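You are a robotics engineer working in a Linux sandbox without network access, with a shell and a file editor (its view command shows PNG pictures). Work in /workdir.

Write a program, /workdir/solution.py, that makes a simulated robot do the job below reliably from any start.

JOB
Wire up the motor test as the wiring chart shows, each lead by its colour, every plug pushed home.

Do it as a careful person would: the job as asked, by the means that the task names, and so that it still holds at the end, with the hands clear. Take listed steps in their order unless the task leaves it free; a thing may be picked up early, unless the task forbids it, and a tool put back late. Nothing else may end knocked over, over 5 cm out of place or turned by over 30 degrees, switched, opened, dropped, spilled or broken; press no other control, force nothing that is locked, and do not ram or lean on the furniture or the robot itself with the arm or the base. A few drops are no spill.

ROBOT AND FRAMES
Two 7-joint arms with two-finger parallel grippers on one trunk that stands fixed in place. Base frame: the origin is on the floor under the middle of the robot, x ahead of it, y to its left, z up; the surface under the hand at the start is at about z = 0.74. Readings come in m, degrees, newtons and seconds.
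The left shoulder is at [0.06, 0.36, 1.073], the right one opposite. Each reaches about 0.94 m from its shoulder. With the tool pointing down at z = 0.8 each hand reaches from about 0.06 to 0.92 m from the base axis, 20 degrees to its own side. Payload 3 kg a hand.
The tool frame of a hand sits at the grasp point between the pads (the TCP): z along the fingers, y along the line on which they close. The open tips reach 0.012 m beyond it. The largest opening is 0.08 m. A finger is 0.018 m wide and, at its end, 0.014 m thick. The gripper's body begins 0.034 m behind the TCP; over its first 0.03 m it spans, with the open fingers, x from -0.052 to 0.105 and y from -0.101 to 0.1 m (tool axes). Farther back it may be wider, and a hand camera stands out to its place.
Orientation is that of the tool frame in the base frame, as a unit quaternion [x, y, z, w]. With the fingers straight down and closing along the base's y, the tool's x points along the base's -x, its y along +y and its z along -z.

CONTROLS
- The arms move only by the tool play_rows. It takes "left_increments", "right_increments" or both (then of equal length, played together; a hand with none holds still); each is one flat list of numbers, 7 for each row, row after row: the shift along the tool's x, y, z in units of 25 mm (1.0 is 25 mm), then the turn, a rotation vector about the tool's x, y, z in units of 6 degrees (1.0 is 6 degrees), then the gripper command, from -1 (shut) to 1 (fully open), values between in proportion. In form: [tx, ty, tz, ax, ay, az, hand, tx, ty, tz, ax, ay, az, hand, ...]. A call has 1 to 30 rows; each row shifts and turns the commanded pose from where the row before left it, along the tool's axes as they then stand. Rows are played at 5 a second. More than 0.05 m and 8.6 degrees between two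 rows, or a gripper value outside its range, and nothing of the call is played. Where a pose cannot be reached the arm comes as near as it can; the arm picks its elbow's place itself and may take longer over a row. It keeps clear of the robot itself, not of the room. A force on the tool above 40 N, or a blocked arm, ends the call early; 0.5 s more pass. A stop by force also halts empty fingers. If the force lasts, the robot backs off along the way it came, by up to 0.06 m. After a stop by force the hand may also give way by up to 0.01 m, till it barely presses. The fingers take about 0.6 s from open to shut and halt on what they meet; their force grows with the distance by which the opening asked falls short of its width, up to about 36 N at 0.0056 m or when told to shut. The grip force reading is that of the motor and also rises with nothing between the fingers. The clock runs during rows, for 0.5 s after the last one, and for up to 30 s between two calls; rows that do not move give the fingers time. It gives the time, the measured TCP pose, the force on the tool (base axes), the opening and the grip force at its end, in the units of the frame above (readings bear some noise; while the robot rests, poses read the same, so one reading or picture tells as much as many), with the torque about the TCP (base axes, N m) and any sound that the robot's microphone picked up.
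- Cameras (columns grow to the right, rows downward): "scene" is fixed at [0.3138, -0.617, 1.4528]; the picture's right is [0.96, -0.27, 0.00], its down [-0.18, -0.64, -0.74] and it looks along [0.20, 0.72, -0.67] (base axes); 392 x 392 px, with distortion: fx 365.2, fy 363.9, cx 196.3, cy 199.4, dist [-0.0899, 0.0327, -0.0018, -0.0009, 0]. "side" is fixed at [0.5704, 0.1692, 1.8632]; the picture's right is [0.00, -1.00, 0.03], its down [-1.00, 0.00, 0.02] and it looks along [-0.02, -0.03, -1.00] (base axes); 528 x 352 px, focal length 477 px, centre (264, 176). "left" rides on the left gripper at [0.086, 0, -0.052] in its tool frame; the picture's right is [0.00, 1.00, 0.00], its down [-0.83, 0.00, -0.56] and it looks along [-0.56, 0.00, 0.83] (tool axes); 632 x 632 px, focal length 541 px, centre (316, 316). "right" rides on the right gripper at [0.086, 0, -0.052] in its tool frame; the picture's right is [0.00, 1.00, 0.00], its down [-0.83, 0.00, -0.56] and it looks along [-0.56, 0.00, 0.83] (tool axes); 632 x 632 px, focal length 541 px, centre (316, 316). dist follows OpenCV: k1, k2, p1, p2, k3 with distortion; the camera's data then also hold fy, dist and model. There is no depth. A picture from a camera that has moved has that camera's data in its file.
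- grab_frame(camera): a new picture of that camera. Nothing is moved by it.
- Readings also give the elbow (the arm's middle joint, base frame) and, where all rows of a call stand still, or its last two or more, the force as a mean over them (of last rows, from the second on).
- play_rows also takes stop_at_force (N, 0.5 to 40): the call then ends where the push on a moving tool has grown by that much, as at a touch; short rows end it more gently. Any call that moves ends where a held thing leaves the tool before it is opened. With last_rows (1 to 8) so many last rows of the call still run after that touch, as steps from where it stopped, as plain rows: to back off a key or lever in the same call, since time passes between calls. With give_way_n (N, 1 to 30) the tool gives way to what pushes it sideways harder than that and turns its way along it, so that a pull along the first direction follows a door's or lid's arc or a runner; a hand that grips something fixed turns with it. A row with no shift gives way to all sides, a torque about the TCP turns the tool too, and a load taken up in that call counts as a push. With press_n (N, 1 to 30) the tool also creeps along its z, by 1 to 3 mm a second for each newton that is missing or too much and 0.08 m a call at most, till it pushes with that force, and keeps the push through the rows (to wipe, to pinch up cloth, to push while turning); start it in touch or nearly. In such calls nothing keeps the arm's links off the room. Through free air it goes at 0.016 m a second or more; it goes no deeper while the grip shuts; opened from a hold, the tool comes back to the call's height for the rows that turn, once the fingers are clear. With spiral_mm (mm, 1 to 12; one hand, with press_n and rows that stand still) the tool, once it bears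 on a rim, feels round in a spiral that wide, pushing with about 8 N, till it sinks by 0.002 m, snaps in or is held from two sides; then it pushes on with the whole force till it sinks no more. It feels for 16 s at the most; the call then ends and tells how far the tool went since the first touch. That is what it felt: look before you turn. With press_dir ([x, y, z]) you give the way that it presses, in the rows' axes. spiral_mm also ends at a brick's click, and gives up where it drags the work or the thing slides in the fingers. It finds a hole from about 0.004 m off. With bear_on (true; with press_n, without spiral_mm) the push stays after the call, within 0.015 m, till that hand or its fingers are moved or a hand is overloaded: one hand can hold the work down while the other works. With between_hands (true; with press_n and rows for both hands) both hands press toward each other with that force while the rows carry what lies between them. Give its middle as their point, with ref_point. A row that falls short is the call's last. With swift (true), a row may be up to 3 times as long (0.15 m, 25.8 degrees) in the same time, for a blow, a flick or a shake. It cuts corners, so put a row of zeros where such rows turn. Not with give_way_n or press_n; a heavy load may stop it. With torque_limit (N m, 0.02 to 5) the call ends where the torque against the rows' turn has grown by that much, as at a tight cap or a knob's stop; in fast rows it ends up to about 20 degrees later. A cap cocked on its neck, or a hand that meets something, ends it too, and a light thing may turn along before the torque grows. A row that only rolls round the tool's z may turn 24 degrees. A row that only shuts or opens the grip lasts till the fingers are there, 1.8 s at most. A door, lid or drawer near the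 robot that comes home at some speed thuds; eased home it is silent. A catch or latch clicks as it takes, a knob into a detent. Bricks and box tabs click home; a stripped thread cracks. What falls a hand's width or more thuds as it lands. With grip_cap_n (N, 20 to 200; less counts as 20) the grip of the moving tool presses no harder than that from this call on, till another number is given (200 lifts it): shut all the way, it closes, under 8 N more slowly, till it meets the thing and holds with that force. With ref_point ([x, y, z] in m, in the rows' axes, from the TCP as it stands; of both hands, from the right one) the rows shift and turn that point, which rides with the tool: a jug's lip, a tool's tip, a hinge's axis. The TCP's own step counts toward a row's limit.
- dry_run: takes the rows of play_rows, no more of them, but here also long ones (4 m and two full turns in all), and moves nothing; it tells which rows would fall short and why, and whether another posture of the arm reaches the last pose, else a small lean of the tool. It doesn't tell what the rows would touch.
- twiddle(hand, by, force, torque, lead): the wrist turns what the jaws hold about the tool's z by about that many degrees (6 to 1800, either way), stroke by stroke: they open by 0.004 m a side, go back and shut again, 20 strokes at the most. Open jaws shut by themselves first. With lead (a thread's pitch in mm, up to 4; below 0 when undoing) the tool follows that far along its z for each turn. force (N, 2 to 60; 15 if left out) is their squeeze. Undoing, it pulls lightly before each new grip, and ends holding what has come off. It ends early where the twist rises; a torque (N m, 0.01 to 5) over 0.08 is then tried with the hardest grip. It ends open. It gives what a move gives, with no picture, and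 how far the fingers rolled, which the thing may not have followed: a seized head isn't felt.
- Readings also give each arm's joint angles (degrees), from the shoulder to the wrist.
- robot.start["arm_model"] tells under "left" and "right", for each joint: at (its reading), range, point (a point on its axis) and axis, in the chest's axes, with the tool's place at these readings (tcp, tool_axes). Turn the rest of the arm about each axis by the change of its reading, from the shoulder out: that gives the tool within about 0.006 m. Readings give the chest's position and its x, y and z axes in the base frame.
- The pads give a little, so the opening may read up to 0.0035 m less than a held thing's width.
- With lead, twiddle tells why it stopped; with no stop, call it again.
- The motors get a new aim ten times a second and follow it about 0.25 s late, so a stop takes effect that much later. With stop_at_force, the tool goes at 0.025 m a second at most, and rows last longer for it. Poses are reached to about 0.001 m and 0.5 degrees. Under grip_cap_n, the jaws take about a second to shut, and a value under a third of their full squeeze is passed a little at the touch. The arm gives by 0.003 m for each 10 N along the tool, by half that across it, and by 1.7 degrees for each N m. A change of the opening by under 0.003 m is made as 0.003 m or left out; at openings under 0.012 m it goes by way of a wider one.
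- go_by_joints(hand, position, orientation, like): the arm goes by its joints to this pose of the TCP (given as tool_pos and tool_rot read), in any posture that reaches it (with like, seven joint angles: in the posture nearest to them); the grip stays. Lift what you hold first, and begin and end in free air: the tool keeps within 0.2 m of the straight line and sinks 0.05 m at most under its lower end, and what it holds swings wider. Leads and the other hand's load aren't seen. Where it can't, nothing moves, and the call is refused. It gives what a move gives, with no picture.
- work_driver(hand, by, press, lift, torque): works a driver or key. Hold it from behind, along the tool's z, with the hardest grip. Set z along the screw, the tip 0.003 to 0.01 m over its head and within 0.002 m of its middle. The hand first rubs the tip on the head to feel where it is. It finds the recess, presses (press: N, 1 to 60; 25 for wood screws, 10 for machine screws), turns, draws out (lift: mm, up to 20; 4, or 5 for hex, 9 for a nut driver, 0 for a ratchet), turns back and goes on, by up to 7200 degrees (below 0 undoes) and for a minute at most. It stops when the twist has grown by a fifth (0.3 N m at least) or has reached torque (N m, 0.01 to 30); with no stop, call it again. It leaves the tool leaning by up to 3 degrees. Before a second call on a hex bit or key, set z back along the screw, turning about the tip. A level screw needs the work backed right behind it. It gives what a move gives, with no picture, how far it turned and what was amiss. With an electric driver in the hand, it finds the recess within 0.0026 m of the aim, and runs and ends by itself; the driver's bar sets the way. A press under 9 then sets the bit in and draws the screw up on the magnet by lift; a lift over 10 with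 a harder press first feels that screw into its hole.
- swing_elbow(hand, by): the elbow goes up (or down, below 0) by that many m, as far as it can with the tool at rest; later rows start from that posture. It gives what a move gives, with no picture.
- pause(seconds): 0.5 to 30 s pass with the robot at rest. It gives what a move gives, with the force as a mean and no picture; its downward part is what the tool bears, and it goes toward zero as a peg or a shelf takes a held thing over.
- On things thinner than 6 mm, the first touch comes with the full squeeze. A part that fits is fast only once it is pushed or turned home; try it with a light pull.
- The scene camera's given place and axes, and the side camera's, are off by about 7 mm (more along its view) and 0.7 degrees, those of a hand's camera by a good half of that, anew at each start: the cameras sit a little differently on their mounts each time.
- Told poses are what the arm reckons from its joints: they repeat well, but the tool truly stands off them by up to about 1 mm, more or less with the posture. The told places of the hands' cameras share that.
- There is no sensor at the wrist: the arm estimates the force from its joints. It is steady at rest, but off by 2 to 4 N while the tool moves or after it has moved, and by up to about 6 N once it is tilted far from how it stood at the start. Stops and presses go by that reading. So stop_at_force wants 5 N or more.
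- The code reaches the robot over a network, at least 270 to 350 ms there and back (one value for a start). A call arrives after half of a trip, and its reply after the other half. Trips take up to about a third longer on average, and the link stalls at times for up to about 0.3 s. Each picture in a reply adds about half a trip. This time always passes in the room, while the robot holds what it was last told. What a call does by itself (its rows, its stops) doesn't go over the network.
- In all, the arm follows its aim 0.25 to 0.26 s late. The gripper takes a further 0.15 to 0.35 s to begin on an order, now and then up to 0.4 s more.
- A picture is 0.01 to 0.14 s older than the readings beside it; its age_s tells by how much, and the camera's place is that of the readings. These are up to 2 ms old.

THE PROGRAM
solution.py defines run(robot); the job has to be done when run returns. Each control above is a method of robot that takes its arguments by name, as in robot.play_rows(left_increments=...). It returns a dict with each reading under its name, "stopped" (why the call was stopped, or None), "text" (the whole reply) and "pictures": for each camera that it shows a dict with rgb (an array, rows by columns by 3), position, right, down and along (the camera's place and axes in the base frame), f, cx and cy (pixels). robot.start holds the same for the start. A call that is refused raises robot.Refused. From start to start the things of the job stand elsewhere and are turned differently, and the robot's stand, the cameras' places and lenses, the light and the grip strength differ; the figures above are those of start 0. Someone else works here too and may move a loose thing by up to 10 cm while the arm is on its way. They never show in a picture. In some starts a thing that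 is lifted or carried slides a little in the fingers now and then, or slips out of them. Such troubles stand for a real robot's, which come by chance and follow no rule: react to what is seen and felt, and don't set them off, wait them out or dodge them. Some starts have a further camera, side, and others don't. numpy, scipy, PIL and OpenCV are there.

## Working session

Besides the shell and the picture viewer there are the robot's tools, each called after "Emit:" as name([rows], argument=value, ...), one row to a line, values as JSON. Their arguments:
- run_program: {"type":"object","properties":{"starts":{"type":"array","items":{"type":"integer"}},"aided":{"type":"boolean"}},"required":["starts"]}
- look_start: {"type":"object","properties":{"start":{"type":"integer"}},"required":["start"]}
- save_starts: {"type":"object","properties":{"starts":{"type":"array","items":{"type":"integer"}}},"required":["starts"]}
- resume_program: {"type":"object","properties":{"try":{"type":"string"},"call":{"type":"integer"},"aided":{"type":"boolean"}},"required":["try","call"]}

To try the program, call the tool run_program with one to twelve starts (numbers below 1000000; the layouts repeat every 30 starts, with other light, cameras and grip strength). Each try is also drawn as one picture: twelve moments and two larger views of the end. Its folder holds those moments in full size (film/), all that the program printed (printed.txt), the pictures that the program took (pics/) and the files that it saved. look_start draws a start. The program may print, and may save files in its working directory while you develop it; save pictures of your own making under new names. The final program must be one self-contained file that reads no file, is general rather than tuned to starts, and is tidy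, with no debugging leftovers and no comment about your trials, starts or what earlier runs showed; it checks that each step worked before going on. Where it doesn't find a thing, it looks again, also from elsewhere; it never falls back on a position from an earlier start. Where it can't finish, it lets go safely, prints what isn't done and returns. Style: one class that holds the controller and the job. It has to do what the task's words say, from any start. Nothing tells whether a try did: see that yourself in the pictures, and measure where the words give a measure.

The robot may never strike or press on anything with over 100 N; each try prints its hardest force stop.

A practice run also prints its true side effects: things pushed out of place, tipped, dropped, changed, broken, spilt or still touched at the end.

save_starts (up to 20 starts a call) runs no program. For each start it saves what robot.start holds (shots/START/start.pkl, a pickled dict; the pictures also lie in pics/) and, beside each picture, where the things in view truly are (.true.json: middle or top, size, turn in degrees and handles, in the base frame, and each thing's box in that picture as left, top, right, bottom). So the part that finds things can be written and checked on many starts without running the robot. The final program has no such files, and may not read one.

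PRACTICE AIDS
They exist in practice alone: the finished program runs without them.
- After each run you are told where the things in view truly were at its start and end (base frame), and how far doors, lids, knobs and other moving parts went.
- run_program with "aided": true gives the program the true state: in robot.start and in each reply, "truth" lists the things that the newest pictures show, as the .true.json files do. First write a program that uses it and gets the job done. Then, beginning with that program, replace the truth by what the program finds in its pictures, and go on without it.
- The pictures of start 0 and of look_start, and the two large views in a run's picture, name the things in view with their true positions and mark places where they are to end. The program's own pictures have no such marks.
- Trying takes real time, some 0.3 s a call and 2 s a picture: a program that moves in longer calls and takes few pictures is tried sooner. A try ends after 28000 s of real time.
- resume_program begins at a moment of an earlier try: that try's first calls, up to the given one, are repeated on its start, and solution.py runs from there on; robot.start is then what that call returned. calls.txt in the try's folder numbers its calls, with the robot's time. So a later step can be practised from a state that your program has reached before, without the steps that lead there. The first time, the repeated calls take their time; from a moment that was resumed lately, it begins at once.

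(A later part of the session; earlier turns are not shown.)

```bash
cd /workdir; grep -E "STOP|XBEFORE|XAFTER|XSETBACK|drag" runs/035_start36/log.txt | cut -c1-220 | head -40; wc -l src/*.py
```

```text
 19   55 XBEFORE yellow 60 right [([0.454, -0.273, 0.746], -185.0, 90), ([0.45, -0.313, 0.746], -185.0, 90)]
 22   64 drag [-0.9659 -0.2588  0.    ]
 27   72 XAFTER [([0.392, -0.276, 0.746], -204.0, 90), ([0.421, -0.325, 0.746], -212.0, 90)]
 32   84 XBEFORE red 72 left [([0.568, 0.493, 0.746], -189.0, 90), ([0.562, 0.453, 0.746], -189.0, 90)]
 35   92 drag [-0.5    0.866  0.   ]
 40  102 XAFTER [([0.54, 0.559, 0.746], -222.0, 90), ([0.553, 0.453, 0.746], -217.0, 90)]
 46  114 XBEFORE purple 84 right []
 49  121 STOP stopped in row 1 (right hand): the force on the tool passed its limit at 40 N (the readings are from after the stop); the commanded pose is now the measured one
 49  121 drag [-0.2588 -0.9659  0.    ]
 50  124 STOP stopped in row 9 (right hand): the force on the tool changed by as much as was asked; the commanded pose now lies on the row's line, as far along as the tool got
 51  125 STOP stopped in row 3 (right hand): the force on the tool changed by as much as was asked; the commanded pose now lies on the row's line, as far along as the tool got
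 55  130 XAFTER []
 60  144 XBEFORE blue 72 left [([0.424, 0.582, 0.746], -180.0, 90), ([0.423, 0.544, 0.746], -163.0, 90)]
 63  156 drag [-0.866  0.5    0.   ]
 68  165 XAFTER [([0.396, 0.607, 0.746], -173.0, 90), ([0.369, 0.561, 0.746], -137.0, 90)]
  167 src/a_head.py
  192 src/b_motion.py
  484 src/c_vision.py
  831 src/d_job.py
   45 src/z_dev.py
 1719 total
```

```bash
cd /workdir; cat src/a_head.py src/b_motion.py
```

```text
"""Wires up the motor test as its wiring chart shows.

The hand cameras find the boxes, the leads and the chart. Each plug is picked off the table across
its barrel, turned in the air till it points along the fingers (the other hand holds its pin
meanwhile), aimed at its socket by sight and touch, and pressed home.

Lengths are in metres, angles in degrees. A hand's attitude is (yaw, roll, tilt) from "fingers down,
camera toward the robot". A plug is placed by the middle of its barrel's front face and by its axis,
which points to the tip of the pin.
"""
from itertools import combinations, product
from types import SimpleNamespace as Thing

import cv2
import numpy as np
from scipy.optimize import least_squares, minimize
from scipy.spatial import cKDTree
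from scipy.spatial.transform import Rotation

SIDE = {"left": 1, "right": -1}
OTHER = {"left": "right", "right": "left"}
UP = np.array([0.0, 0.0, 1.0])
DOWN = np.diag([-1.0, 1.0, -1.0])
CAMERA_PLACE = np.array([0.0864, 0.0, -0.052])
CAMERA_AXIS = np.array([-0.5627, 0.0, 0.8267])
TABLE = 0.74
WORKTOP = (0.2, 0.88, -0.7, 0.75)
RADIUS, BARREL, PIN = 0.006, 0.028, 0.014
LYING = TABLE + RADIUS
BITE = 0.0092           # how far beyond the TCP a barrel is taken from the table
PROUD = 0.021           # how far beyond the TCP a barrel's face stands for plugging
HANG = 0.47             # from the TCP down to the tip of a lead's other plug
REACH = 0.785           # from the shoulder, with the fingers down
WRIST = 0.21            # from the wrist to the TCP
TURNING_HEIGHT = 1.03

# Spots on a plug's outline: how far ahead of the barrel's face, the radius there, the angle round
# the axis, and the way that the edge faces (0 sideways, 1 ahead, -1 back).
OUTLINE = {
    "sides": [(-length, RADIUS, side * 90, 0) for side in (-1, 1) for length in np.linspace(0.001, 0.026, 12)],
    "face": [(0, RADIUS, side * angle, 1) for side in (-1, 1) for angle in range(24, 70, 7)],
    "back": [(-BARREL, 0.0058, side * angle, -1) for side in (-1, 1) for angle in (44, 52, 60, 68)],
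    "pin": [(length, min(0.00183, 0.001 + 0.3 * (PIN - length)), side * 90, 0)
            for side in (-1, 1) for length in np.linspace(0.0005, 0.0135, 14)],
    "tip": [(PIN, 0.0009, angle, 1) for angle in (-45, -20, 1, 20, 45)]}
SPOTS = np.concatenate(list(OUTLINE.values()))
PARTS = np.array([part for part, spots in OUTLINE.items() for _ in spots])
ON_PIN = SPOTS[:, 0] > 0

# Colours as chroma, (r - g, g - b) / (r + g + b), once the table is balanced to WOOD_RGB.
WOOD_RGB = np.array([1.25, 1.0, 0.675])
WOOD = np.array([0.082, 0.108])
LEADS = {"black": (0.02, 0.03), "red": (0.47, 0.045), "yellow": (0.105, 0.295),
         "blue": (-0.125, -0.215), "green": (-0.29, 0.245), "purple": (0.17, -0.21)}
# Paints of the boxes: chroma, and brightness as a share of the table's.
PAINTS = {"blue": (-0.13, -0.22, 0.6), "cream": (0.02, 0.07, 1.6), "black": (0.02, 0.03, 0.3),
          "brown": (0.17, 0.05, 0.5), "grey": (-0.015, 0.0, 0.95), "white": (0.015, 0.04, 1.7),
          "red": (0.47, 0.02, 0.8), "brass": (0.11, 0.24, 1.1), "wood": (*WOOD, 0.9)}
# Boxes in their own axes, x away from the reader. Areas are (x0, x1, y0, y1).
METER = dict(top=0.791, body=(-0.022, 0.1, -0.051, 0.051), humps=[],
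             marks=[("white", (0.037, 0.097, -0.043, 0.043))],
             sockets={"NEG": (0, 0.028, "black"), "POS": (0, -0.028, "red")})
BOXES = {
    "supply": dict(top=0.811, paint="blue", body=(-0.025, 0.101, -0.069, 0.069),
                   humps=[(0.827, (0.045, 0.073, -0.052, -0.024))],
                   marks=[("black", (0.047, 0.071, -0.049, -0.027))],
                   sockets={"NEG": (0, 0.035, "black"), "POS": (0, -0.035, "red")}),
    "switch": dict(top=0.791, paint="cream", body=(-0.025, 0.082, -0.044, 0.044),
                   humps=[(0.805, (0.036, 0.06, -0.016, 0.016))],
                   marks=[("black", (0.039, 0.057, -0.013, 0.013)),
                          ("red", (0.042, 0.057, -0.001, 0.01))],
                   sockets={"IN": (0, 0.024, "brass"), "OUT": (0, -0.024, "brass")}),
    "ammeter": dict(METER, paint="black"),
    "voltmeter": dict(METER, paint="brown"),
    "stand": dict(top=0.773, paint="grey", body=(-0.054, 0.064, -0.121, 0.121), marks=[],
                  humps=[(0.825, (-0.02, 0.031, -0.06, 0.045))],
                  sockets={"A": (0.03, 0.095, "brass"), "B": (0.03, -0.095, "brass"),
                           "C": (-0.03, 0.095, "brass"), "D": (-0.03, -0.095, "brass")}),
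}
GROUNDS = sorted({TABLE, *(box["top"] for box in BOXES.values())})
BACK_ROW = ["supply NEG", "supply POS", "switch IN", "switch OUT", "ammeter NEG", "ammeter POS"]


class Setback(Exception):
    """A step did not work."""


class Slid(Setback):
    """A held plug is not where it was thought to be."""


def unit(vector):
    return vector / (np.linalg.norm(vector, axis=-1, keepdims=True) + 1e-12)


def span(a, b):
    """Distance between two places as seen from above."""
    return float(np.hypot(a[0] - b[0], a[1] - b[1]))


def heading(angle):
    return np.array([np.cos(np.radians(angle)), np.sin(np.radians(angle)), 0.0])


def bearing(vector):
    return float(np.degrees(np.arctan2(vector[1], vector[0])))


def wrap(angle):
    return (angle + 180) % 360 - 180


def turned(yaw, roll=0.0, tilt=0.0):
    return Rotation.from_euler("ZXY", [yaw, roll, tilt], degrees=True).as_matrix()


def tool_axes(attitude):
    return turned(*attitude) @ DOWN


def goal(place, attitude, opening=None, step=0.045):
    return Thing(place=np.array(place, float), attitude=np.array(attitude, float),
                 opening=opening, step=step)


def lattice(xs, ys, z=0.0):
    x, y = np.meshgrid(xs, ys, indexing="ij")
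    return np.stack([x, y, np.full(x.shape, z)], -1)


def within(points, area):
    x, y = points[..., 0], points[..., 1]
    return (x > area[0]) & (x < area[1]) & (y > area[2]) & (y < area[3])


def pixels(view, points):
    local = (points - view.place) @ view.axes
    return local[..., :2] / np.maximum(local[..., 2:], 1e-3) * view.focal + view.centre


def on_plane(view, pixel, point, normal=UP):
    ray = view.axes @ np.append((np.asarray(pixel) - view.centre) / view.focal, 1.0)
    return view.place + ray * ((point - view.place) @ normal) / (ray @ normal)


def sample(image, where):
    """The image's values at pixel places of any shape; zero outside."""
    flat = np.asarray(where, "f4").reshape(-1, 2)
    padded = np.pad(flat, ((0, -len(flat) % 1024), (0, 0))).reshape(-1, 1024, 2)
    values = cv2.remap(image, padded, None, cv2.INTER_LINEAR)
    return values.reshape((-1,) + image.shape[2:])[:len(flat)].reshape(
        np.shape(where)[:-1] + image.shape[2:])


def blur(image, sigma):
    return cv2.GaussianBlur(np.asarray(image, "f4"), (0, 0), sigma)


def peaks(score, count, apart):
    """Indices of the highest separate maxima."""
    score = score.copy()
    for _ in range(count):
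        i, j = np.unravel_index(score.argmax(), score.shape)
        yield i, j
        score[max(i - apart, 0):i + apart, max(j - apart, 0):j + apart] = -np.inf


class Wiring:
    """The controller of both arms, and the job."""

    def __init__(self, robot):
        self.robot = robot
        self.state = robot.start
        self.opening = {hand: self.width(hand) for hand in SIDE}
        self.cameras = {}
        self.boxes = {}
        self.chart = {}
        self.overview = []
        self.surveyed = False
        self.doubted = set()
        self.home = {}
        self.held = {}
        self.laid = {}
        self.cables = {}
        self.snags = {}
        self.clutter = np.zeros((0, 3))
        self.tall = np.zeros((0, 3))
        self.used_spots = {colour: [] for colour in LEADS}
        self.misses = []
        self.tip_error = dict.fromkeys(SIDE, 0.002)
        self.stuck = set()

    # ------------------------------------------------------------------ moving

    def place(self, hand):
        return np.array(self.state[hand + "_tool_pos"], float)

    def axes(self, hand):
        return Rotation.from_quat(self.state[hand + "_tool_rot"]).as_matrix()

    def attitude(self, hand):
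        yaw, roll, tilt = Rotation.from_matrix(self.axes(hand) @ DOWN).as_euler("ZXY", degrees=True)
        return np.array([self.wrist_yaw(hand, yaw), roll, tilt])

    def width(self, hand):
        return self.state[hand + "_opening"]

    def force(self, hand):
        return np.array(self.state[hand + "_ft_force"], float)

    @staticmethod
    def wrist_yaw(hand, yaw):
        """The same yaw, counted the way round that the wrist can turn."""
        return SIDE[hand] * ((SIDE[hand] * yaw + 237.5) % 360 - 237.5)

    @staticmethod
    def shoulder(hand):
        return np.array([0.06, 0.36 * SIDE[hand], 1.073])

    def yaw_range(self, hand, place):
        """The inward yaws that the wrist allows with the fingers down."""
        swing = -SIDE[hand] * bearing(place - self.shoulder(hand))
        return max(-192 - swing, -232), min(102 - swing, 117)

    def reaches(self, hand, place, yaw=None):
        low, high = self.yaw_range(hand, place)
        return (0.31 < span(place, self.shoulder(hand)) < REACH
                and (yaw is None or low <= SIDE[hand] * self.wrist_yaw(hand, yaw) <= high))

    def row(self, hand, shift=(0, 0, 0), turn=(0, 0, 0)):
        return [*(np.asarray(shift) / 0.025), *(np.asarray(turn) / 6), self.opening[hand] / 0.04 - 1]

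    def rows_to(self, hand, goals):
        place, attitude, axes, rows = self.place(hand), self.attitude(hand), self.axes(hand), []
        for target in goals:
            if target.opening is not None:
                self.opening[hand] = target.opening
            shift, turn = target.place - place, target.attitude - attitude
            angle = np.hypot(turn[0], turn[2]) + abs(turn[1])
            count = max(1, int(np.ceil(max(np.linalg.norm(shift) / target.step, angle / 8.3))))
            for k in range(1, count + 1):
                new = tool_axes(attitude + turn * k / count)
                rows.append(self.row(hand, axes.T @ shift / count,
                                     Rotation.from_matrix(axes.T @ new).as_rotvec(degrees=True)))
                axes = new
            place, attitude = target.place, target.attitude
        return rows

    def play(self, rows, settle=0, **options):
        """Plays the rows of one hand or both; tells whether all of them ran."""
        count = max(len(some) for some in rows.values()) + settle
        rows = {hand: some + [self.row(hand)] * (count - len(some)) for hand, some in rows.items()}
        for first in range(0, count, 30):
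            flat = {hand + "_increments": [float(v) for row in some[first:first + 30] for v in row]
                    for hand, some in rows.items()}
            try:
                self.state = self.robot.play_rows(**flat, **options)
            except self.robot.Refused as refusal:
                raise Setback(f"a move was refused: {refusal}") from None
            if self.state["stopped"]:
                note("STOP", self.state["stopped"][:260])  #D
                return False
        return True

    def move(self, plan, settle=0, **options):
        """Takes each hand in the plan through its goals; tells whether all arrived."""
        ran = self.play({hand: self.rows_to(hand, goals) for hand, goals in plan.items()},
                        settle, **options)
        for hand, goals in plan.items():  #D
            note("   move", hand, goals[-1].place, goals[-1].attitude.round(), "err", ((self.place(hand) - goals[-1].place) * 1000).round(1), "F", self.force(hand), "w", self.width(hand), "q", np.round(self.state[hand + "_joint angles"]).astype(int))  #D
        return ran and all(self.is_at(hand, goals[-1]) for hand, goals in plan.items())

    def is_at(self, hand, target):
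        return (np.linalg.norm(self.place(hand) - target.place) < 0.012
                and np.abs(self.attitude(hand) - target.attitude).max() < 3)

    def must_move(self, plan, settle=0):
        if not self.move(plan, settle):
            raise Setback("an arm did not get where it was sent")

    def set_fingers(self, hand, opening):
        self.opening[hand] = opening
        self.play({hand: [self.row(hand)] * 2})
        if opening == 0 and self.state[hand + "_grasp_force"] < 15:
            self.play({hand: [self.row(hand)] * 3})
        note("   fingers", hand, opening, self.width(hand), self.state[hand + "_grasp_force"])  #D
        return self.width(hand)

    def aloft(self, hand, target, height=0.97):
        """Goals that take a hand up, over and down to the target."""
        here, goals = self.place(hand), []
        if span(here, target.place) > 0.03 or np.abs(self.attitude(hand) - target.attitude).max() > 15:
            if here[2] < height - 0.02:
                goals.append(goal([*here[:2], height], self.attitude(hand)))
            if target.place[2] < height:
                goals.append(goal([*target.place[:2], height], target.attitude, target.opening))
        return goals + [target]

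    @staticmethod
    def parking(hand):
        """Where a hand waits, out of the other one's way and turned so that it can help."""
        return goal([0.42, 0.48 * SIDE[hand], 1.1], (-90 * SIDE[hand], 0, 0))

    def twists(self, hand, target):
        """Whether rows to this goal would roll the upper arm far from its posture with the elbow up."""
        return (abs(self.state[hand + "_joint angles"][2]) > 22
                or abs(target.attitude[0] - self.attitude(hand)[0]) > 60)

    def swing_to(self, hand, target):
        """Goes by the joints to a goal in free air, into the posture with the elbow up."""
        swing = -SIDE[hand] * bearing(target.place - self.shoulder(hand))
        try:
            self.state = self.robot.go_by_joints(
                hand=hand, position=target.place.tolist(),
                orientation=Rotation.from_matrix(tool_axes(target.attitude)).as_quat().tolist(),
                like=[swing, 0, 0, 130, 0, 50, float(swing + SIDE[hand] * target.attitude[0])])
            note("   swing", hand, target.place, target.attitude.round(), np.round(self.state[hand + "_joint angles"]).astype(int), self.state["stopped"])  #D
        except self.robot.Refused as refusal:
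            note("SWING REFUSED", hand, target.place, target.attitude, refusal)  #D
            return False
        return self.is_at(hand, target)

    def untwist(self, hand):
        """Lifts a hand and brings it into an easy posture."""
        self.rise(hand, 0.97)
        easy = goal(self.place(hand), (35 * SIDE[hand], 0, 0))
        if self.twists(hand, easy):
            self.swing_to(hand, easy)

    def rise(self, hand, height):
        here = self.place(hand)
        if here[2] < height - 0.02:
            self.move({hand: [goal([*here[:2], height], self.attitude(hand), step=0.03)]})

    def send(self, hand, target, by_joints=False):
        """Sends a hand through free air to a goal; tells whether it arrived."""
        for stuck in (False, True):
            if stuck or by_joints or self.twists(hand, target):
                self.rise(hand, 0.97)
                self.swing_to(hand, goal([*target.place[:2], max(target.place[2], 0.97)], target.attitude))
            if (self.is_at(hand, target) and target.opening is None) or self.move({hand: self.aloft(hand, target)}):
                return True
        return False

    def visit(self, hand, target):
        """Sends one hand out of the way and the other to a goal; tells whether that one arrived."""
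        parking = self.parking(OTHER[hand])
        self.send(OTHER[hand], parking, not self.is_at(OTHER[hand], parking))
        return self.send(hand, target)

    def clear_hands(self):
        for hand in sorted(SIDE, key=lambda hand: -SIDE[hand] * self.place(hand)[1]):
            self.send(hand, goal(self.parking(hand).place, (0, 0, 0)))

    @staticmethod
    def viewpoint(point, distance, yaw=0.0, tilt=22.0, opening=0.044):
        axes = tool_axes((yaw, 0, tilt))
        return goal(point - axes @ (CAMERA_AXIS * distance + CAMERA_PLACE), (yaw, 0, tilt), opening)
```

```bash
cd /workdir; cat src/c_vision.py
```

```text
    # ------------------------------------------------------------------ seeing

    def snapshot(self, hand):
        picture = self.robot.grab_frame(camera=hand)["pictures"][hand]
        return Thing(hand=hand, rgb=picture["rgb"].astype("f4"), focal=picture["f"],
                     centre=np.array([picture["cx"], picture["cy"]]) - 0.5,
                     place=np.array(picture["position"], float),
                     axes=np.array([picture[key] for key in ("right", "down", "along")], float).T,
                     tool=self.place(hand), tool_axes=self.axes(hand), width=self.width(hand))

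    def calibrate(self, shots):
        """Finds a hand camera's colour cast, and from the pads' edges its true place on the hand."""
        shot = shots[0]
        grey = blur(np.mean([np.log(s.rgb.mean(2) + 20) for s in shots], 0), 1.3)
        across, down = cv2.Sobel(grey, cv2.CV_32F, 1, 0) / 8, cv2.Sobel(grey, cv2.CV_32F, 0, 1) / 8
        half, edges = np.mean([s.width for s in shots]) / 2, []
        for side in (-1, 1):
            for start, end, slope in (((0.009, 0.0092, -0.0055), (0.009, 0.0092, 0.0065), side * across),
                                      ((0.007, 0.00815, -0.0065), (-0.007, 0.00815, -0.0065), side * across),
                                      ((0.009, 0.002, 0.0084), (0.009, 0.008, 0.0084), -0.5 * down)):
                points = (np.linspace(start, end, 10) + [0, half, 0]) * [1, side, 1]
                edges.append(((points @ shot.tool_axes.T + shot.tool - shot.place) @ shot.axes, slope))

        def match(shifts, roll=0.0):
            total = 0
            for points, slope in edges:
                local = (points - shifts[:, None]) @ turned(roll)
                found = sample(slope, local[..., :2] / local[..., 2:] * shot.focal + shot.centre)
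                total = total + np.sqrt(np.maximum(found.mean(1), 1e-4))
            return total / len(edges)

        shifts = np.concatenate([lattice(np.arange(-0.012, 0.012, 0.0003), np.arange(-0.013, 0.013, 0.0004),
                                         depth).reshape(-1, 3) for depth in np.arange(-0.018, 0.018, 0.0007)])
        first = np.append(shifts[match(shifts).argmax()] * 1000, 0)
        best = minimize(lambda x: -match(x[None, :3] / 1000, x[3])[0], first, method="Nelder-Mead",
                        options=dict(initial_simplex=np.vstack([first, first + 0.3 * np.eye(4)]),
                                     xatol=0.01, fatol=1e-6))
        table = np.median(np.concatenate([s.rgb[20:300:4, ::4].reshape(-1, 3) for s in shots]), 0)
        gain = WOOD_RGB / table
        gain /= gain.mean()
        note("calibrate", shot.hand, best.x.round(2), round(-best.fun, 2), gain.round(2), table)  #D
        return Thing(shift=best.x[:3] / 1000, roll=best.x[3], gain=gain.astype("f4"),
                     level=float(table @ gain + 18), quality=-best.fun)

    def develop(self, shot):
        """Adds the true camera pose, chroma and brightness, and a mask of the own fingers."""
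        camera = self.cameras[shot.hand]
        view = Thing(**vars(shot))
        view.place, view.axes = shot.place + shot.axes @ camera.shift, shot.axes @ turned(camera.roll)
        view.rgb = shot.rgb * camera.gain + 6
        soft = blur(view.rgb, 0.7)
        total = soft.sum(2)
        chroma = -np.diff(soft, axis=2) / total[..., None]
        wooden = np.linalg.norm(chroma - WOOD, axis=2) < 0.035
        level = np.median(total[wooden]) if wooden.mean() > 0.15 else 0.8 * camera.level
        view.tones = np.dstack([chroma, np.log(total / level)]).astype("f4")
        view.free = np.ones(total.shape, "f4")
        for side in (-1, 1):
            corners = np.array([(x, side * (shot.width / 2 + y), z) for x in (-0.0095, 0.0095) for y, z in (
                (-0.0005, 0.011), (0.013, 0.011), (-0.0005, -0.008), (0.018, -0.008), (0.012, -0.034),
                (0.036, -0.034))]) @ shot.tool_axes.T + shot.tool
            cv2.fillConvexPoly(view.free, cv2.convexHull(pixels(view, corners).astype("i4")), 0.0)
        view.shares, view.plugs = {}, {}
        return view

    def look(self, hand):
        return self.develop(self.snapshot(hand))

    @staticmethod
    def share(view, colour):
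        """How much each pixel looks like a lead of this colour, from 0 to 1."""
        if colour not in view.shares:
            way = np.array(LEADS[colour]) - WOOD
            length = np.linalg.norm(way)
            offset = view.tones[..., :2] - WOOD
            along, beside = offset @ way / length ** 2, offset @ [-way[1], way[0]] / length
            if colour == "black":
                dark = -view.tones[..., 2]
                share = (np.clip(2 * dark + 1.6 * np.minimum(along, 1) - 1.2, 0, 1) * np.clip(along / 0.3, 0, 1)
                         * np.clip(4 * dark - 0.4, 0, 1) * np.clip(4.4 - 2 * along, 0, 1))
            else:
                share = np.clip((along - 0.3) / 0.4, 0, 1)
            share *= np.exp(-0.5 * (beside / 0.07) ** 2)
            view.shares[colour] = share.astype("f4")
        return view.shares[colour]

    @staticmethod
    def find_ring(view, guess, reach=0.006):
        """The middle of the socket ring near the guess, and how clear it is."""
        circle = np.array([heading(angle) for angle in range(0, 360, 12)])
        rings = np.array([0.0012, 0.0027, 0.0044, 0.0082, 0.0108])[:, None, None] * circle
        tones = view.tones * np.float32([1, 1, 0.15])
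        centre = np.array(guess, float)
        if sample(view.free, pixels(view, centre)) < 0.99:
            return centre, 0.0
        for radius, pitch in ((reach, 0.0005), (0.0006, 0.0001)):
            steps = np.arange(-radius, radius + 1e-9, pitch)
            centres = (lattice(steps, steps) + centre).reshape(-1, 3)
            where = pixels(view, centres[:, None, None] + rings)
            seen = sample(tones, where)
            valid = sample(view.free, where[:, 4]) > 0.99

            def typical(values):
                return np.sort(values * valid, 1)[:, 5:24].mean(1)

            step = seen[:, 3] - seen[:, 4]
            outline = typical(np.einsum("nkc,nc->nk", step, unit(np.median(step, 1))))
            hole, rim, face = seen[:, 0, :, 2], seen[:, 1, :, 2], seen[:, 2, :, 2]
            core = np.maximum(typical(rim - np.maximum(hole, face)), 0.5 * typical(face - hole))
            score = outline + np.maximum(core, 0)
            centre = centres[score.argmax()]
        return centre, float(score.max())

    def cable_over(self, view, hole, colours):
        """The way from a hole to the cable that crosses its socket, if one does."""
        circle = np.array([heading(angle) for angle in range(0, 360, 5)])
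        chords = []
        for colour in colours:
            share = sample(self.share(view, colour), pixels(view, hole + np.multiply.outer((0.012, 0.0135), circle)))
            ridge = share.mean(0) - np.maximum(np.roll(share, 5, 1), np.roll(share, -5, 1)).mean(0)
            first = ridge.argmax()
            second = np.where(circle @ circle[first] < 0.5, ridge, 0).argmax()
            offset = 0.0127 * np.linalg.norm(circle[first] + circle[second]) / 2
            if ridge[second] > 0.15: note("   ridge", colour, ridge[first].round(2), ridge[second].round(2), offset.round(4))  #D
            if ridge[second] > 0.35 and offset < 0.009:
                way = unit(np.cross(circle[first] - circle[second], UP))
                chords.append((offset, way if way @ circle[first] > 0 else -way))
                note("cable", colour, "offset %.1f" % (offset * 1000), ridge[first].round(2), ridge[second].round(2))  #D
        return min(chords, key=lambda chord: chord[0])[1] if chords else None

    def socket(self, name):
        box, label = name.split()
        return self.on_box(self.boxes[box], *BOXES[box]["sockets"][label][:2])

    @staticmethod
    def on_box(box, x, y):
        return box.place + turned(box.yaw) @ [x, y, 0]

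    def match_box(self, name, views):
        """Matches a painted plan of the box to the views, then sets it by its socket rings."""
        model, pitch = BOXES[name], 0.002
        x0, x1, y0, y1 = model["body"]
        rim = 0.02 if name == "stand" else -0.004
        plan = lattice(np.arange(x0 - rim, x1 + rim + pitch, pitch), np.arange(y0 - rim, y1 + rim + pitch, pitch))
        weights = np.float32([1, 1, 0.02 if name == "stand" else 0.08])
        tone = {key: np.float32([a, b, np.log(c)]) * weights for key, (a, b, c) in PAINTS.items()}
        painted = np.where(within(plan, (x0 - 0.004, x1, y0, y1))[..., None], tone[model["paint"]], tone["wood"])
        for paint, area in model["marks"]:
            painted[within(plan, area)] = tone[paint]
        for x, y, paint in model["sockets"].values():
            painted[np.linalg.norm(plan - [x, y, 0], axis=2) < 0.0095] = tone[paint]
        painted = blur(painted, 0.8)

        steps, middle = np.arange(-0.44, 0.44, pitch), np.array([0.63, 0.05, model["top"]])
        mosaic, cover = 0, 1e-6
        for view in views:
            where = pixels(view, lattice(steps, steps) + middle)
            glare = sample(blur(view.tones[..., 2], 5), where)
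            weight = 1e4 * (sample(view.free, where) * np.exp(
                -((where - view.centre) ** 2).sum(2) / 250 ** 2 - 6 * glare))[..., None]
            tones = view.tones * weights
            for colour in set(self.laid) - {"black", "red", model["paint"]}:
                dyed = (blur(self.share(view, colour), 1.5) > 0.15).astype("u1")
                tones[cv2.morphologyEx(dyed, cv2.MORPH_TOPHAT, np.ones((23, 23))) > 0] = tone[model["paint"]]
            mosaic, cover = mosaic + weight * sample(blur(tones, 1.5), where), cover + weight
        mosaic, guesses = (mosaic / cover).astype("f4"), []
        known = self.boxes.get(name)
        for yaw in np.arange(-60, 61, 3) + known.yaw if known else range(-36, 37, 3):
            image = sample(mosaic, ((lattice(steps, steps) @ turned(yaw).T)[..., 1::-1] - steps[0]) / pitch)
            score = cv2.matchTemplate(image, painted, cv2.TM_CCOEFF_NORMED)
            mean = cv2.boxFilter(image[..., :2], -1, plan.shape[1::-1], anchor=(0, 0))
            score -= 3 * np.linalg.norm(mean - painted[..., :2].mean((0, 1)), axis=2)[:len(score), :score.shape[1]]
            for i, j in peaks(score, 3, 15):
                place = middle + turned(yaw) @ ([steps[i], steps[j], 0] - plan[0, 0])
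                if within(place, WORKTOP) and not (known and span(place, known.place) > 0.2):
                    guesses.append(Thing(name=name, place=place, yaw=yaw, score=float(score[i, j])))
        rivals = []
        for guess in sorted(guesses, key=lambda g: -g.score):
            if len(rivals) < 3 and all(span(guess.place, rival.place) > 0.03 for rival in rivals):
                rivals.append(guess)
        for rival in rivals:
            self.set_by_rings(rival, views)
            rival.score += 0.4 * np.mean(self.signs(rival, views))
        note("box", name, [(r.place[:2].round(3), round(r.yaw), round(r.score, 2)) for r in rivals])  #D
        return [rival for rival in rivals if rival.score > 0.5]

    def signs(self, box, views):
        """How clearly the views show the plug, or else the ring, of each socket of a box, from 0 to 1."""
        signs = []
        for label, (x, y, _) in BOXES[box.name]["sockets"].items():
            place, colour = self.on_box(box, x, y), self.home.get(f"{box.name} {label}")
            signs.append(max(self.stands_at(view, place, colour) / 0.9 if colour else self.find_ring(view, place)[1] / 0.2
                             for view in views))
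        return np.minimum(signs, 1)

    def find_boxes(self, views):
        """Takes the best set of matches in which no two boxes share a place."""
        def matches(name):
            if name not in self.boxes:
                return self.match_box(name, views)
            known, signs = self.boxes[name], self.signs(self.boxes[name], views)
            known.score = 0.3 + 0.4 * signs.mean()
            return [known] if signs.min() > 0.5 else self.match_box(name, views) + [known]

        sets = [boxes for boxes in product(*map(matches, BOXES))
                if all(span(self.on_box(a, 0.03, 0), self.on_box(b, 0.03, 0)) > 0.08
                       for a, b in combinations(boxes, 2))]
        if sets:
            self.boxes = {box.name: box for box in max(sets, key=lambda boxes: sum(b.score for b in boxes))}
        return bool(sets)

    def set_by_rings(self, box, views):
        """Shifts and turns a box onto the rings of its empty sockets."""
        planned, found = [], []
        for label, (x, y, _) in BOXES[box.name]["sockets"].items():
            if f"{box.name} {label}" not in self.home:
                centre, clearness = max((self.find_ring(view, self.on_box(box, x, y), 0.008) for view in views),
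                                        key=lambda ring: ring[1])
                if clearness > 0.07:
                    planned.append([x, y, 0])
                    found.append(centre)
        if len(found) > 1:
            a, b = np.array(planned) - np.mean(planned, 0), np.array(found) - np.mean(found, 0)
            box.yaw = bearing([(a * b).sum(), np.cross(a, b)[:, 2].sum()])
        if found:
            box.place = np.mean(found, 0) - turned(box.yaw) @ np.mean(planned, 0)

    def read_chart(self, view, foot):
        """Pairs the terminals by the colours of their dots on the chart, which leans near foot."""
        size = view.focal / np.linalg.norm(view.place - foot)
        paper = ((np.linalg.norm(view.tones[..., :2] - PAINTS["white"][:2], axis=2) < 0.05)
                 & (view.tones[..., 2] > np.percentile(view.tones[..., 2], 95) - 0.55)).astype("u1")
        clear = view.free * self.off_solids(view)
        _, labels, stats, _ = cv2.connectedComponentsWithStats(cv2.morphologyEx(
            cv2.morphologyEx(paper * (clear > 0), cv2.MORPH_CLOSE, np.ones((5, 5))),
            cv2.MORPH_OPEN, np.ones((5, 5))))
        if len(stats) < 2:
            return {}
        sheet = np.zeros(paper.shape, "f4")
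        cv2.fillConvexPoly(sheet, cv2.convexHull(cv2.findNonZero(
            (labels == 1 + stats[1:, cv2.CC_STAT_AREA].argmax()).astype("u1"))), 1.0)
        steps = np.arange(-16, 17) / size
        radius = np.linalg.norm(lattice(steps, steps), axis=2)
        disc, halo = (radius < 0.0042).astype("f4"), ((radius > 0.008) & (radius < 0.012)).astype("f4")
        around = cv2.filter2D(paper.astype("f4"), -1, halo / halo.sum())
        white = np.median(view.tones[(sheet > 0) & (paper > 0)], 0)
        ink = np.clip((white[2] - 0.6 - view.tones[..., 2]) / 0.4, 0, 1) * (
            np.linalg.norm(view.tones[..., :2] - white[:2], axis=2) < 0.08)
        hues = {colour: unit(np.array(chroma) - white[:2]) for colour, chroma in LEADS.items() if colour != "black"}
        tint = view.tones[..., :2] - white[:2]
        dots = []
        for colour in LEADS:
            dyed = ink if colour == "black" else np.clip(
                np.linalg.norm(tint, axis=2) / 0.08 - 0.7, 0, 1) * (unit(tint) @ hues[colour] > 0.9)
            score = cv2.filter2D(dyed.astype("f4"), -1, disc / disc.sum()) * np.minimum(around / 0.6, 1)
            score = blur(score * sheet * clear, 1)
            for i, j in peaks(score, 2, int(0.015 * size)):
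                dots.append(Thing(colour=colour, score=score[i, j], place=on_plane(
                    view, (j, i), foot, unit(np.array([-1.0, 0.0, 0.6])))))
        note("dots", [(d.colour[:3], round(float(d.score), 2)) for d in dots])  #D
        if min(dot.score for dot in dots) < 0.55:
            return {}

        def misfit(row):
            places = np.array([dot.place for dot in row])
            return np.linalg.svd(places - places.mean(0))[1][1]

        back = sorted(min(combinations(dots, 6), key=misfit), key=lambda dot: -dot.place[1])
        along = unit(back[-1].place - back[0].place)
        front = sorted((dot for dot in dots if all(dot is not b for b in back)), key=lambda dot: dot.place @ along)

        def depth(dot):
            return np.linalg.norm(np.cross(dot.place - back[0].place, along))

        note('chart', misfit(back), [d.colour[:3] for d in back], [(d.colour[:3], round(depth(d), 3)) for d in front])  #D
        if misfit(back) > 0.022 or min(depth(dot) for dot in front) < 0.02:
            return {}
        order = back + sorted(front[:2], key=depth) + sorted(front[2:4], key=depth) + front[4:]
        names = BACK_ROW + ["stand A", "stand C", "stand B", "stand D", "voltmeter NEG", "voltmeter POS"]
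        return {colour: [name for name, dot in zip(names, order) if dot.colour == colour] for colour in LEADS}

    def find_plugs(self, view, colour, ground=TABLE):
        """The plugs of a colour that lie flat on ground of this height, the clearest first."""
        share = self.share(view, colour) * view.free
        steps = np.arange(-0.4, 0.4, 0.0015)
        floor = lattice(steps, steps) + on_plane(view, view.centre, (ground + RADIUS) * UP)
        where = pixels(view, floor)
        image = sample(share, where)
        likely = (blur(image, 2) > 0.5) & (blur(image, 10) < 0.6) & (sample(self.off_solids(view, ground, 0), where) > 0.5)
        middles = floor[likely]
        middles = middles[(self.ground(middles) == ground) & within(middles, WORKTOP)]
        layers = np.dstack([share, np.maximum(share, 0.5 * (1 - view.free))]) - 0.5

        def mean(layer, xs, ys, angle):
            points = lattice(np.linspace(*xs), [y * side for y in ys for side in (-1, 1)]).reshape(-1, 3)
            return sample(layers, pixels(view, middles[:, None] + points @ turned(angle).T))[..., layer].mean(1) + 0.5

        scores = np.zeros((36, len(middles)))
        for k in range(36 if len(middles) else 0):
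            barrel = mean(0, (-0.012, 0.012, 7), (0.001, 0.004), k * 10)
            flanks = mean(1, (-0.017, 0.017, 8), (0.0085, 0.011), k * 10)
            front = mean(1, (0.019, 0.026, 3), (0.003, 0.005), k * 10)
            neck = mean(0, (-0.028, -0.017, 5), (0.001,), k * 10)
            shoulders = mean(1, (-0.031, -0.022, 3), (0.005, 0.0075), k * 10)
            scores[k] = (barrel - flanks) * (1 - 0.8 * front) * (1 - 0.7 * shoulders) * (0.4 + 0.6 * neck)
        plugs = []
        while len(plugs) < 6 and scores.size and scores.max() > 0.3:
            k, n = np.unravel_index(scores.argmax(), scores.shape)
            axis = heading(k * 10)
            guess = Thing(colour=colour, front=middles[n] + axis * BARREL / 2, axis=axis)
            plug = self.fit_plug(view, guess, turned(k * 10), (3, 3, 0.3, 1, 10))
            plug.score = scores[k, n] * (0.6 * plug.sides + 0.4 * plug.face) * (0.4 + 0.3 * sum(self.ends(view, plug)))
            plug.view, plug.ground = view, ground
            plug.parts = (scores[k, n], *self.ends(view, plug))  #D
            plugs.append(plug)
            scores[:, within((middles - middles[n]) @ turned(k * 10), (-0.028, 0.015, -0.008, 0.008))] = 0
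        return sorted((plug for plug in plugs if plug.score > 0.2), key=lambda plug: -plug.score)

    def ends(self, view, plug):
        """How clearly a lying plug has a pin before it and a cable behind it, each from 0 to 1."""
        frame = turned(bearing(plug.axis))
        lengths = np.linspace(0.002, 0.022, 9)[:, None] * [1, 0, 0] + np.array([0, -0.005, 0.005])[:, None, None] * [0, 1, 0]
        tails = np.array([lengths @ turned(180 + bend).T + [-back, shift, -0.002] for bend in range(-120, 121, 6)
                          for back in (0.04, 0.046) for shift in (-0.002, 0, 0.002)])
        where = pixels(view, plug.front + tails @ frame.T)
        if plug.colour == "black":
            seen = -sample(view.tones[..., 2], where) / 0.4
        else:
            seen = sample(self.share(view, plug.colour), where) / 0.6
        ridge = np.where(sample(view.free, where[:, 0]) > 0.5, np.clip(seen[:, 0] - seen[:, 1:].max(1), 0, 1), 0.6)
        strip = lattice(np.linspace(0.006, 0.012, 5), [-0.0045, -0.001, 0, 0.001, 0.0045])
        tones = sample(view.tones * np.float32([1, 1, 0.15]), pixels(view, plug.front + strip @ frame.T))
        contrast = np.linalg.norm(tones[:, 1:4, None] - tones[:, None, ::4], axis=3).min(2).max(1)
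        return float(np.clip(contrast / 0.07, 0, 1).mean()), float(ridge.mean(1).max())

    @staticmethod
    def outline(view, front, axis):
        """Pixels on a plug's outline and their outward normals, for one pose or many."""
        along, radius, angle, end = SPOTS.T[..., None]
        axis = axis[..., None, :]
        centres = front[..., None, :] + along * axis
        ahead = ((view.place - centres) * axis).sum(-1, keepdims=True)
        toward = view.place - centres - ahead * axis
        grazing = np.minimum(radius / np.linalg.norm(toward, axis=-1, keepdims=True), 0.99)
        near = np.where(end == 0, grazing, -np.sign(ahead) * end * np.cos(np.radians(angle)))
        radial = near * unit(toward) + np.sign(angle) * np.sqrt(1 - near ** 2) * np.cross(axis, unit(toward))
        points = centres + radius * radial
        tangent = np.where(end == 0, axis, np.cross(axis, radial))
        outward = np.where(end == 0, radial, end * axis)
        where = pixels(view, points)
        normal = unit(pixels(view, points + 1e-4 * tangent) - where)[..., ::-1] * [1, -1]
        return where, normal * np.sign(((pixels(view, points + 1e-4 * outward) - where) * normal).sum(-1))[..., None]

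    def trace(self, view, colour, where, normal, scope):
        """Moves outline pixels along their normals onto the barrel's edge; tells how sure each is."""
        offsets = np.arange(-scope, scope + 0.01, 0.5)
        normal = normal[:, None]
        line = where[:, None] + offsets[:, None] * normal
        contrast = np.linalg.norm(np.sqrt(sample(view.rgb, line + 1.2 * normal))
                                  - np.sqrt(sample(view.rgb, line - 1.2 * normal)), axis=2)
        share = self.share(view, colour)
        drop = sample(share, line - 3 * normal) - sample(share, line + 3 * normal)
        merit = (np.minimum(contrast, 2 + 0.2 * contrast) * np.clip(drop + 0.1, 0, 0.5)
                 * np.exp(-0.5 * (offsets / scope) ** 2))
        rough = offsets[merit.argmax(1)]
        weight = (contrast * np.exp(-0.5 * ((offsets - rough[:, None]) / 2) ** 2)) ** 4 + 1e-9
        offset = (weight * offsets).sum(1) / weight.sum(1)
        return where + offset[:, None] * normal[:, 0], np.clip((merit.max(1) - 0.15) / 0.4, 0, 1)

    def fit_plug(self, view, plug, frame, leeway):
        """Fits a barrel to the edges in a view.

        The frame's first axis lies along the plug. The leeway is how far off the guess may be: in
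        shifts along the frame's axes (mm), then in turns about its second and third (degrees).
        """
        leeway = np.array(leeway, float)

        def posed(x):
            axis = Rotation.from_rotvec(frame @ [0, x[3], x[4]], degrees=True).apply(plug.axis)
            return plug.front + frame @ x[:3] / 1000 + (axis - plug.axis) * BARREL / 2, axis

        def misses(x):
            return ((self.outline(view, *posed(x))[0] - edges) * normals).sum(1)

        def residuals(x):
            miss = misses(x)
            return np.append(0.85 * trust * np.sign(miss) * np.sqrt(np.log1p(miss ** 2)), x / leeway)

        x = np.zeros(5)
        for scope in (0.004, 0.002, 0.0008):
            where, normals = self.outline(view, *posed(x))
            edges, trust = self.trace(view, plug.colour, where, normals,
                                      2 + scope * view.focal / np.linalg.norm(view.place - plug.front))
            trust[ON_PIN] = 0
            x = least_squares(residuals, x, x_scale=leeway, max_nfev=15, xtol=1e-3, ftol=1e-3).x
        agree = trust * (np.abs(misses(x)) < 1.5)
        front, axis = posed(x)
        return Thing(colour=plug.colour, front=front, axis=axis,
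                     sides=float(agree[PARTS == "sides"].mean()), face=float(agree[PARTS == "face"].mean()))

    def edges(self, view, colour):
        """Edge strength in 16 directions: of the edges that lead out of this colour, and of all."""
        def slopes(image):
            return np.stack([cv2.Sobel(image, cv2.CV_32F, *order) / 8 for order in ((1, 0), (0, 1))], -1)

        light = slopes(np.sqrt(blur(view.rgb, 1)))
        own = slopes(blur(-1.5 * view.tones[..., 2] if colour == "black" else self.share(view, colour), 1.5))
        maps = []
        for angle in np.arange(16) * 22.5:
            across, along = turned(angle).T[:2, :2].astype("f4")
            step = np.maximum(np.linalg.norm(light @ across, axis=2) - 0.7 * np.linalg.norm(light @ along, axis=2), 0)
            strength = 1.25 * step / (step + 0.25)
            maps.append([strength * np.clip(own @ across / -0.04, 0, 1), strength])
        return np.array(maps)

    def find_held(self, view, plug, turns):
        """Finds a plug between the pads, where it may have slid and turned by one of these angles."""
        side, middle = view.tool_axes[:, 1], self.middle(plug)
        sight = unit(middle - view.place)
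        frame = np.array([np.cross(side, sight), sight, side]) / 1000
        sharp = self.edges(view, plug.colour)
        broad = np.array([[cv2.dilate(image, np.ones((5, 7))) for image in pair] for pair in sharp])
        share = blur(self.share(view, plug.colour), 2) - 0.5

        def posed(x):
            axes = Rotation.from_rotvec(x[:, 3:] * side, degrees=True).apply(plug.axis)
            return middle + x[:, :3] @ frame + axes * BARREL / 2, axes

        def merit(x, maps):
            fronts, axes = posed(x)
            where, normal = self.outline(view, fronts, axes)
            way = np.round(np.arctan2(normal[..., 1], normal[..., 0]) * 8 / np.pi).astype(int) % 16
            column, row = np.clip(np.round(where), 0, len(share) - 1).astype(int).transpose(2, 0, 1)
            cosine = axes @ -sight
            sine = np.sqrt(1 - cosine ** 2)
            shown = ~ON_PIN | (np.outer(sine, SPOTS[:, 0] - 0.0005) > -RADIUS * cosine[:, None])
            seen = maps[way, ON_PIN.astype(int), row, column] * shown
            left, right = np.split((seen - 0.45 * shown)[:, PARTS == "pin"], 2, 1)
            neck, pin = (sample(share, pixels(view, fronts + axes * length)) for length in (-0.04, 0.01))
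            shift = x[:, :3] @ frame
            sag = np.abs((np.cross(axes, side) * shift).sum(1))
            return (sum(weight * seen[:, PARTS == part].mean(1)
                        for part, weight in (("sides", 1), ("face", 1.2), ("back", 0.8), ("tip", 0.5)))
                    + 0.06 * sine * (left + right + 2 * np.minimum(left, right)).sum(1) + 0.3 * (neck - pin)
                    - 0.012 * np.minimum(np.abs(x[:, 3]), 20 + 0.2 * np.abs(x[:, 3]))
                    - 30 * np.linalg.norm(shift, axis=1) - 60 * np.minimum(sag, 0.004))

        grid = np.array(list(product(range(-10, 11), (-4, 0, 4), (-1, 0, 1), turns)), float)
        scores, found, chance = merit(grid, broad), [], np.random.default_rng(0)
        for _ in range(4):
            best = grid[scores.argmax()]
            scores[(np.abs(grid - best) < [2.5, 9, 9, 11]).all(1)] = -np.inf
            for spread in (1, 0.6, 0.35, 0.2):
                near = best + chance.normal(size=(200, 4)) * [0.6, 2, 0.5, 3 * (len(turns) > 1)] * spread
                best = near[np.argsort(merit(near, sharp))[-8:]].mean(0)
            found.append(best)
        fronts, axes = posed(np.array(found))
        scores = merit(np.array(found), sharp)
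        return Thing(colour=plug.colour, front=fronts[scores.argmax()], axis=axes[scores.argmax()], score=scores.max())

    def ground(self, points):
        """Height of the table or of the box top under these points."""
        height = np.full(points.shape[:-1], TABLE)
        for name, box in self.boxes.items():
            height[within((points - box.place) @ turned(box.yaw), BOXES[name]["body"])] = BOXES[name]["top"]
        return height

    def off_solids(self, view, ground=TABLE, margin=0.005):
        """Mask of the pixels that show no box or seated plug that rises above this ground."""
        mask = np.ones(view.free.shape, "f4")
        for origin, yaw, (x0, x1, y0, y1), top in self.solids():
            if top > ground:
                corners = np.array(list(product((x0 - margin, x1 + margin), (y0 - margin, y1 + margin), (ground, top))))
                where = pixels(view, corners @ turned(yaw).T + origin * [1, 1, 0])
                cv2.fillConvexPoly(mask, cv2.convexHull(np.clip(where, -1e4, 1e4).astype("i4")), 0.0)
        return mask

    def stands_at(self, view, place, colour):
        """How much of an upright plug a view shows at this place, from 0 to 1."""
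        steps = np.arange(-0.006, 0.0061, 0.002)
        feet = lattice(steps, steps).reshape(-1, 1, 3) + place
        where = pixels(view, feet + np.linspace(0.003, 0.036, 12)[:, None] * UP)
        return float(sample(blur(self.share(view, colour) * view.free, 2), where).mean(1).max())
```

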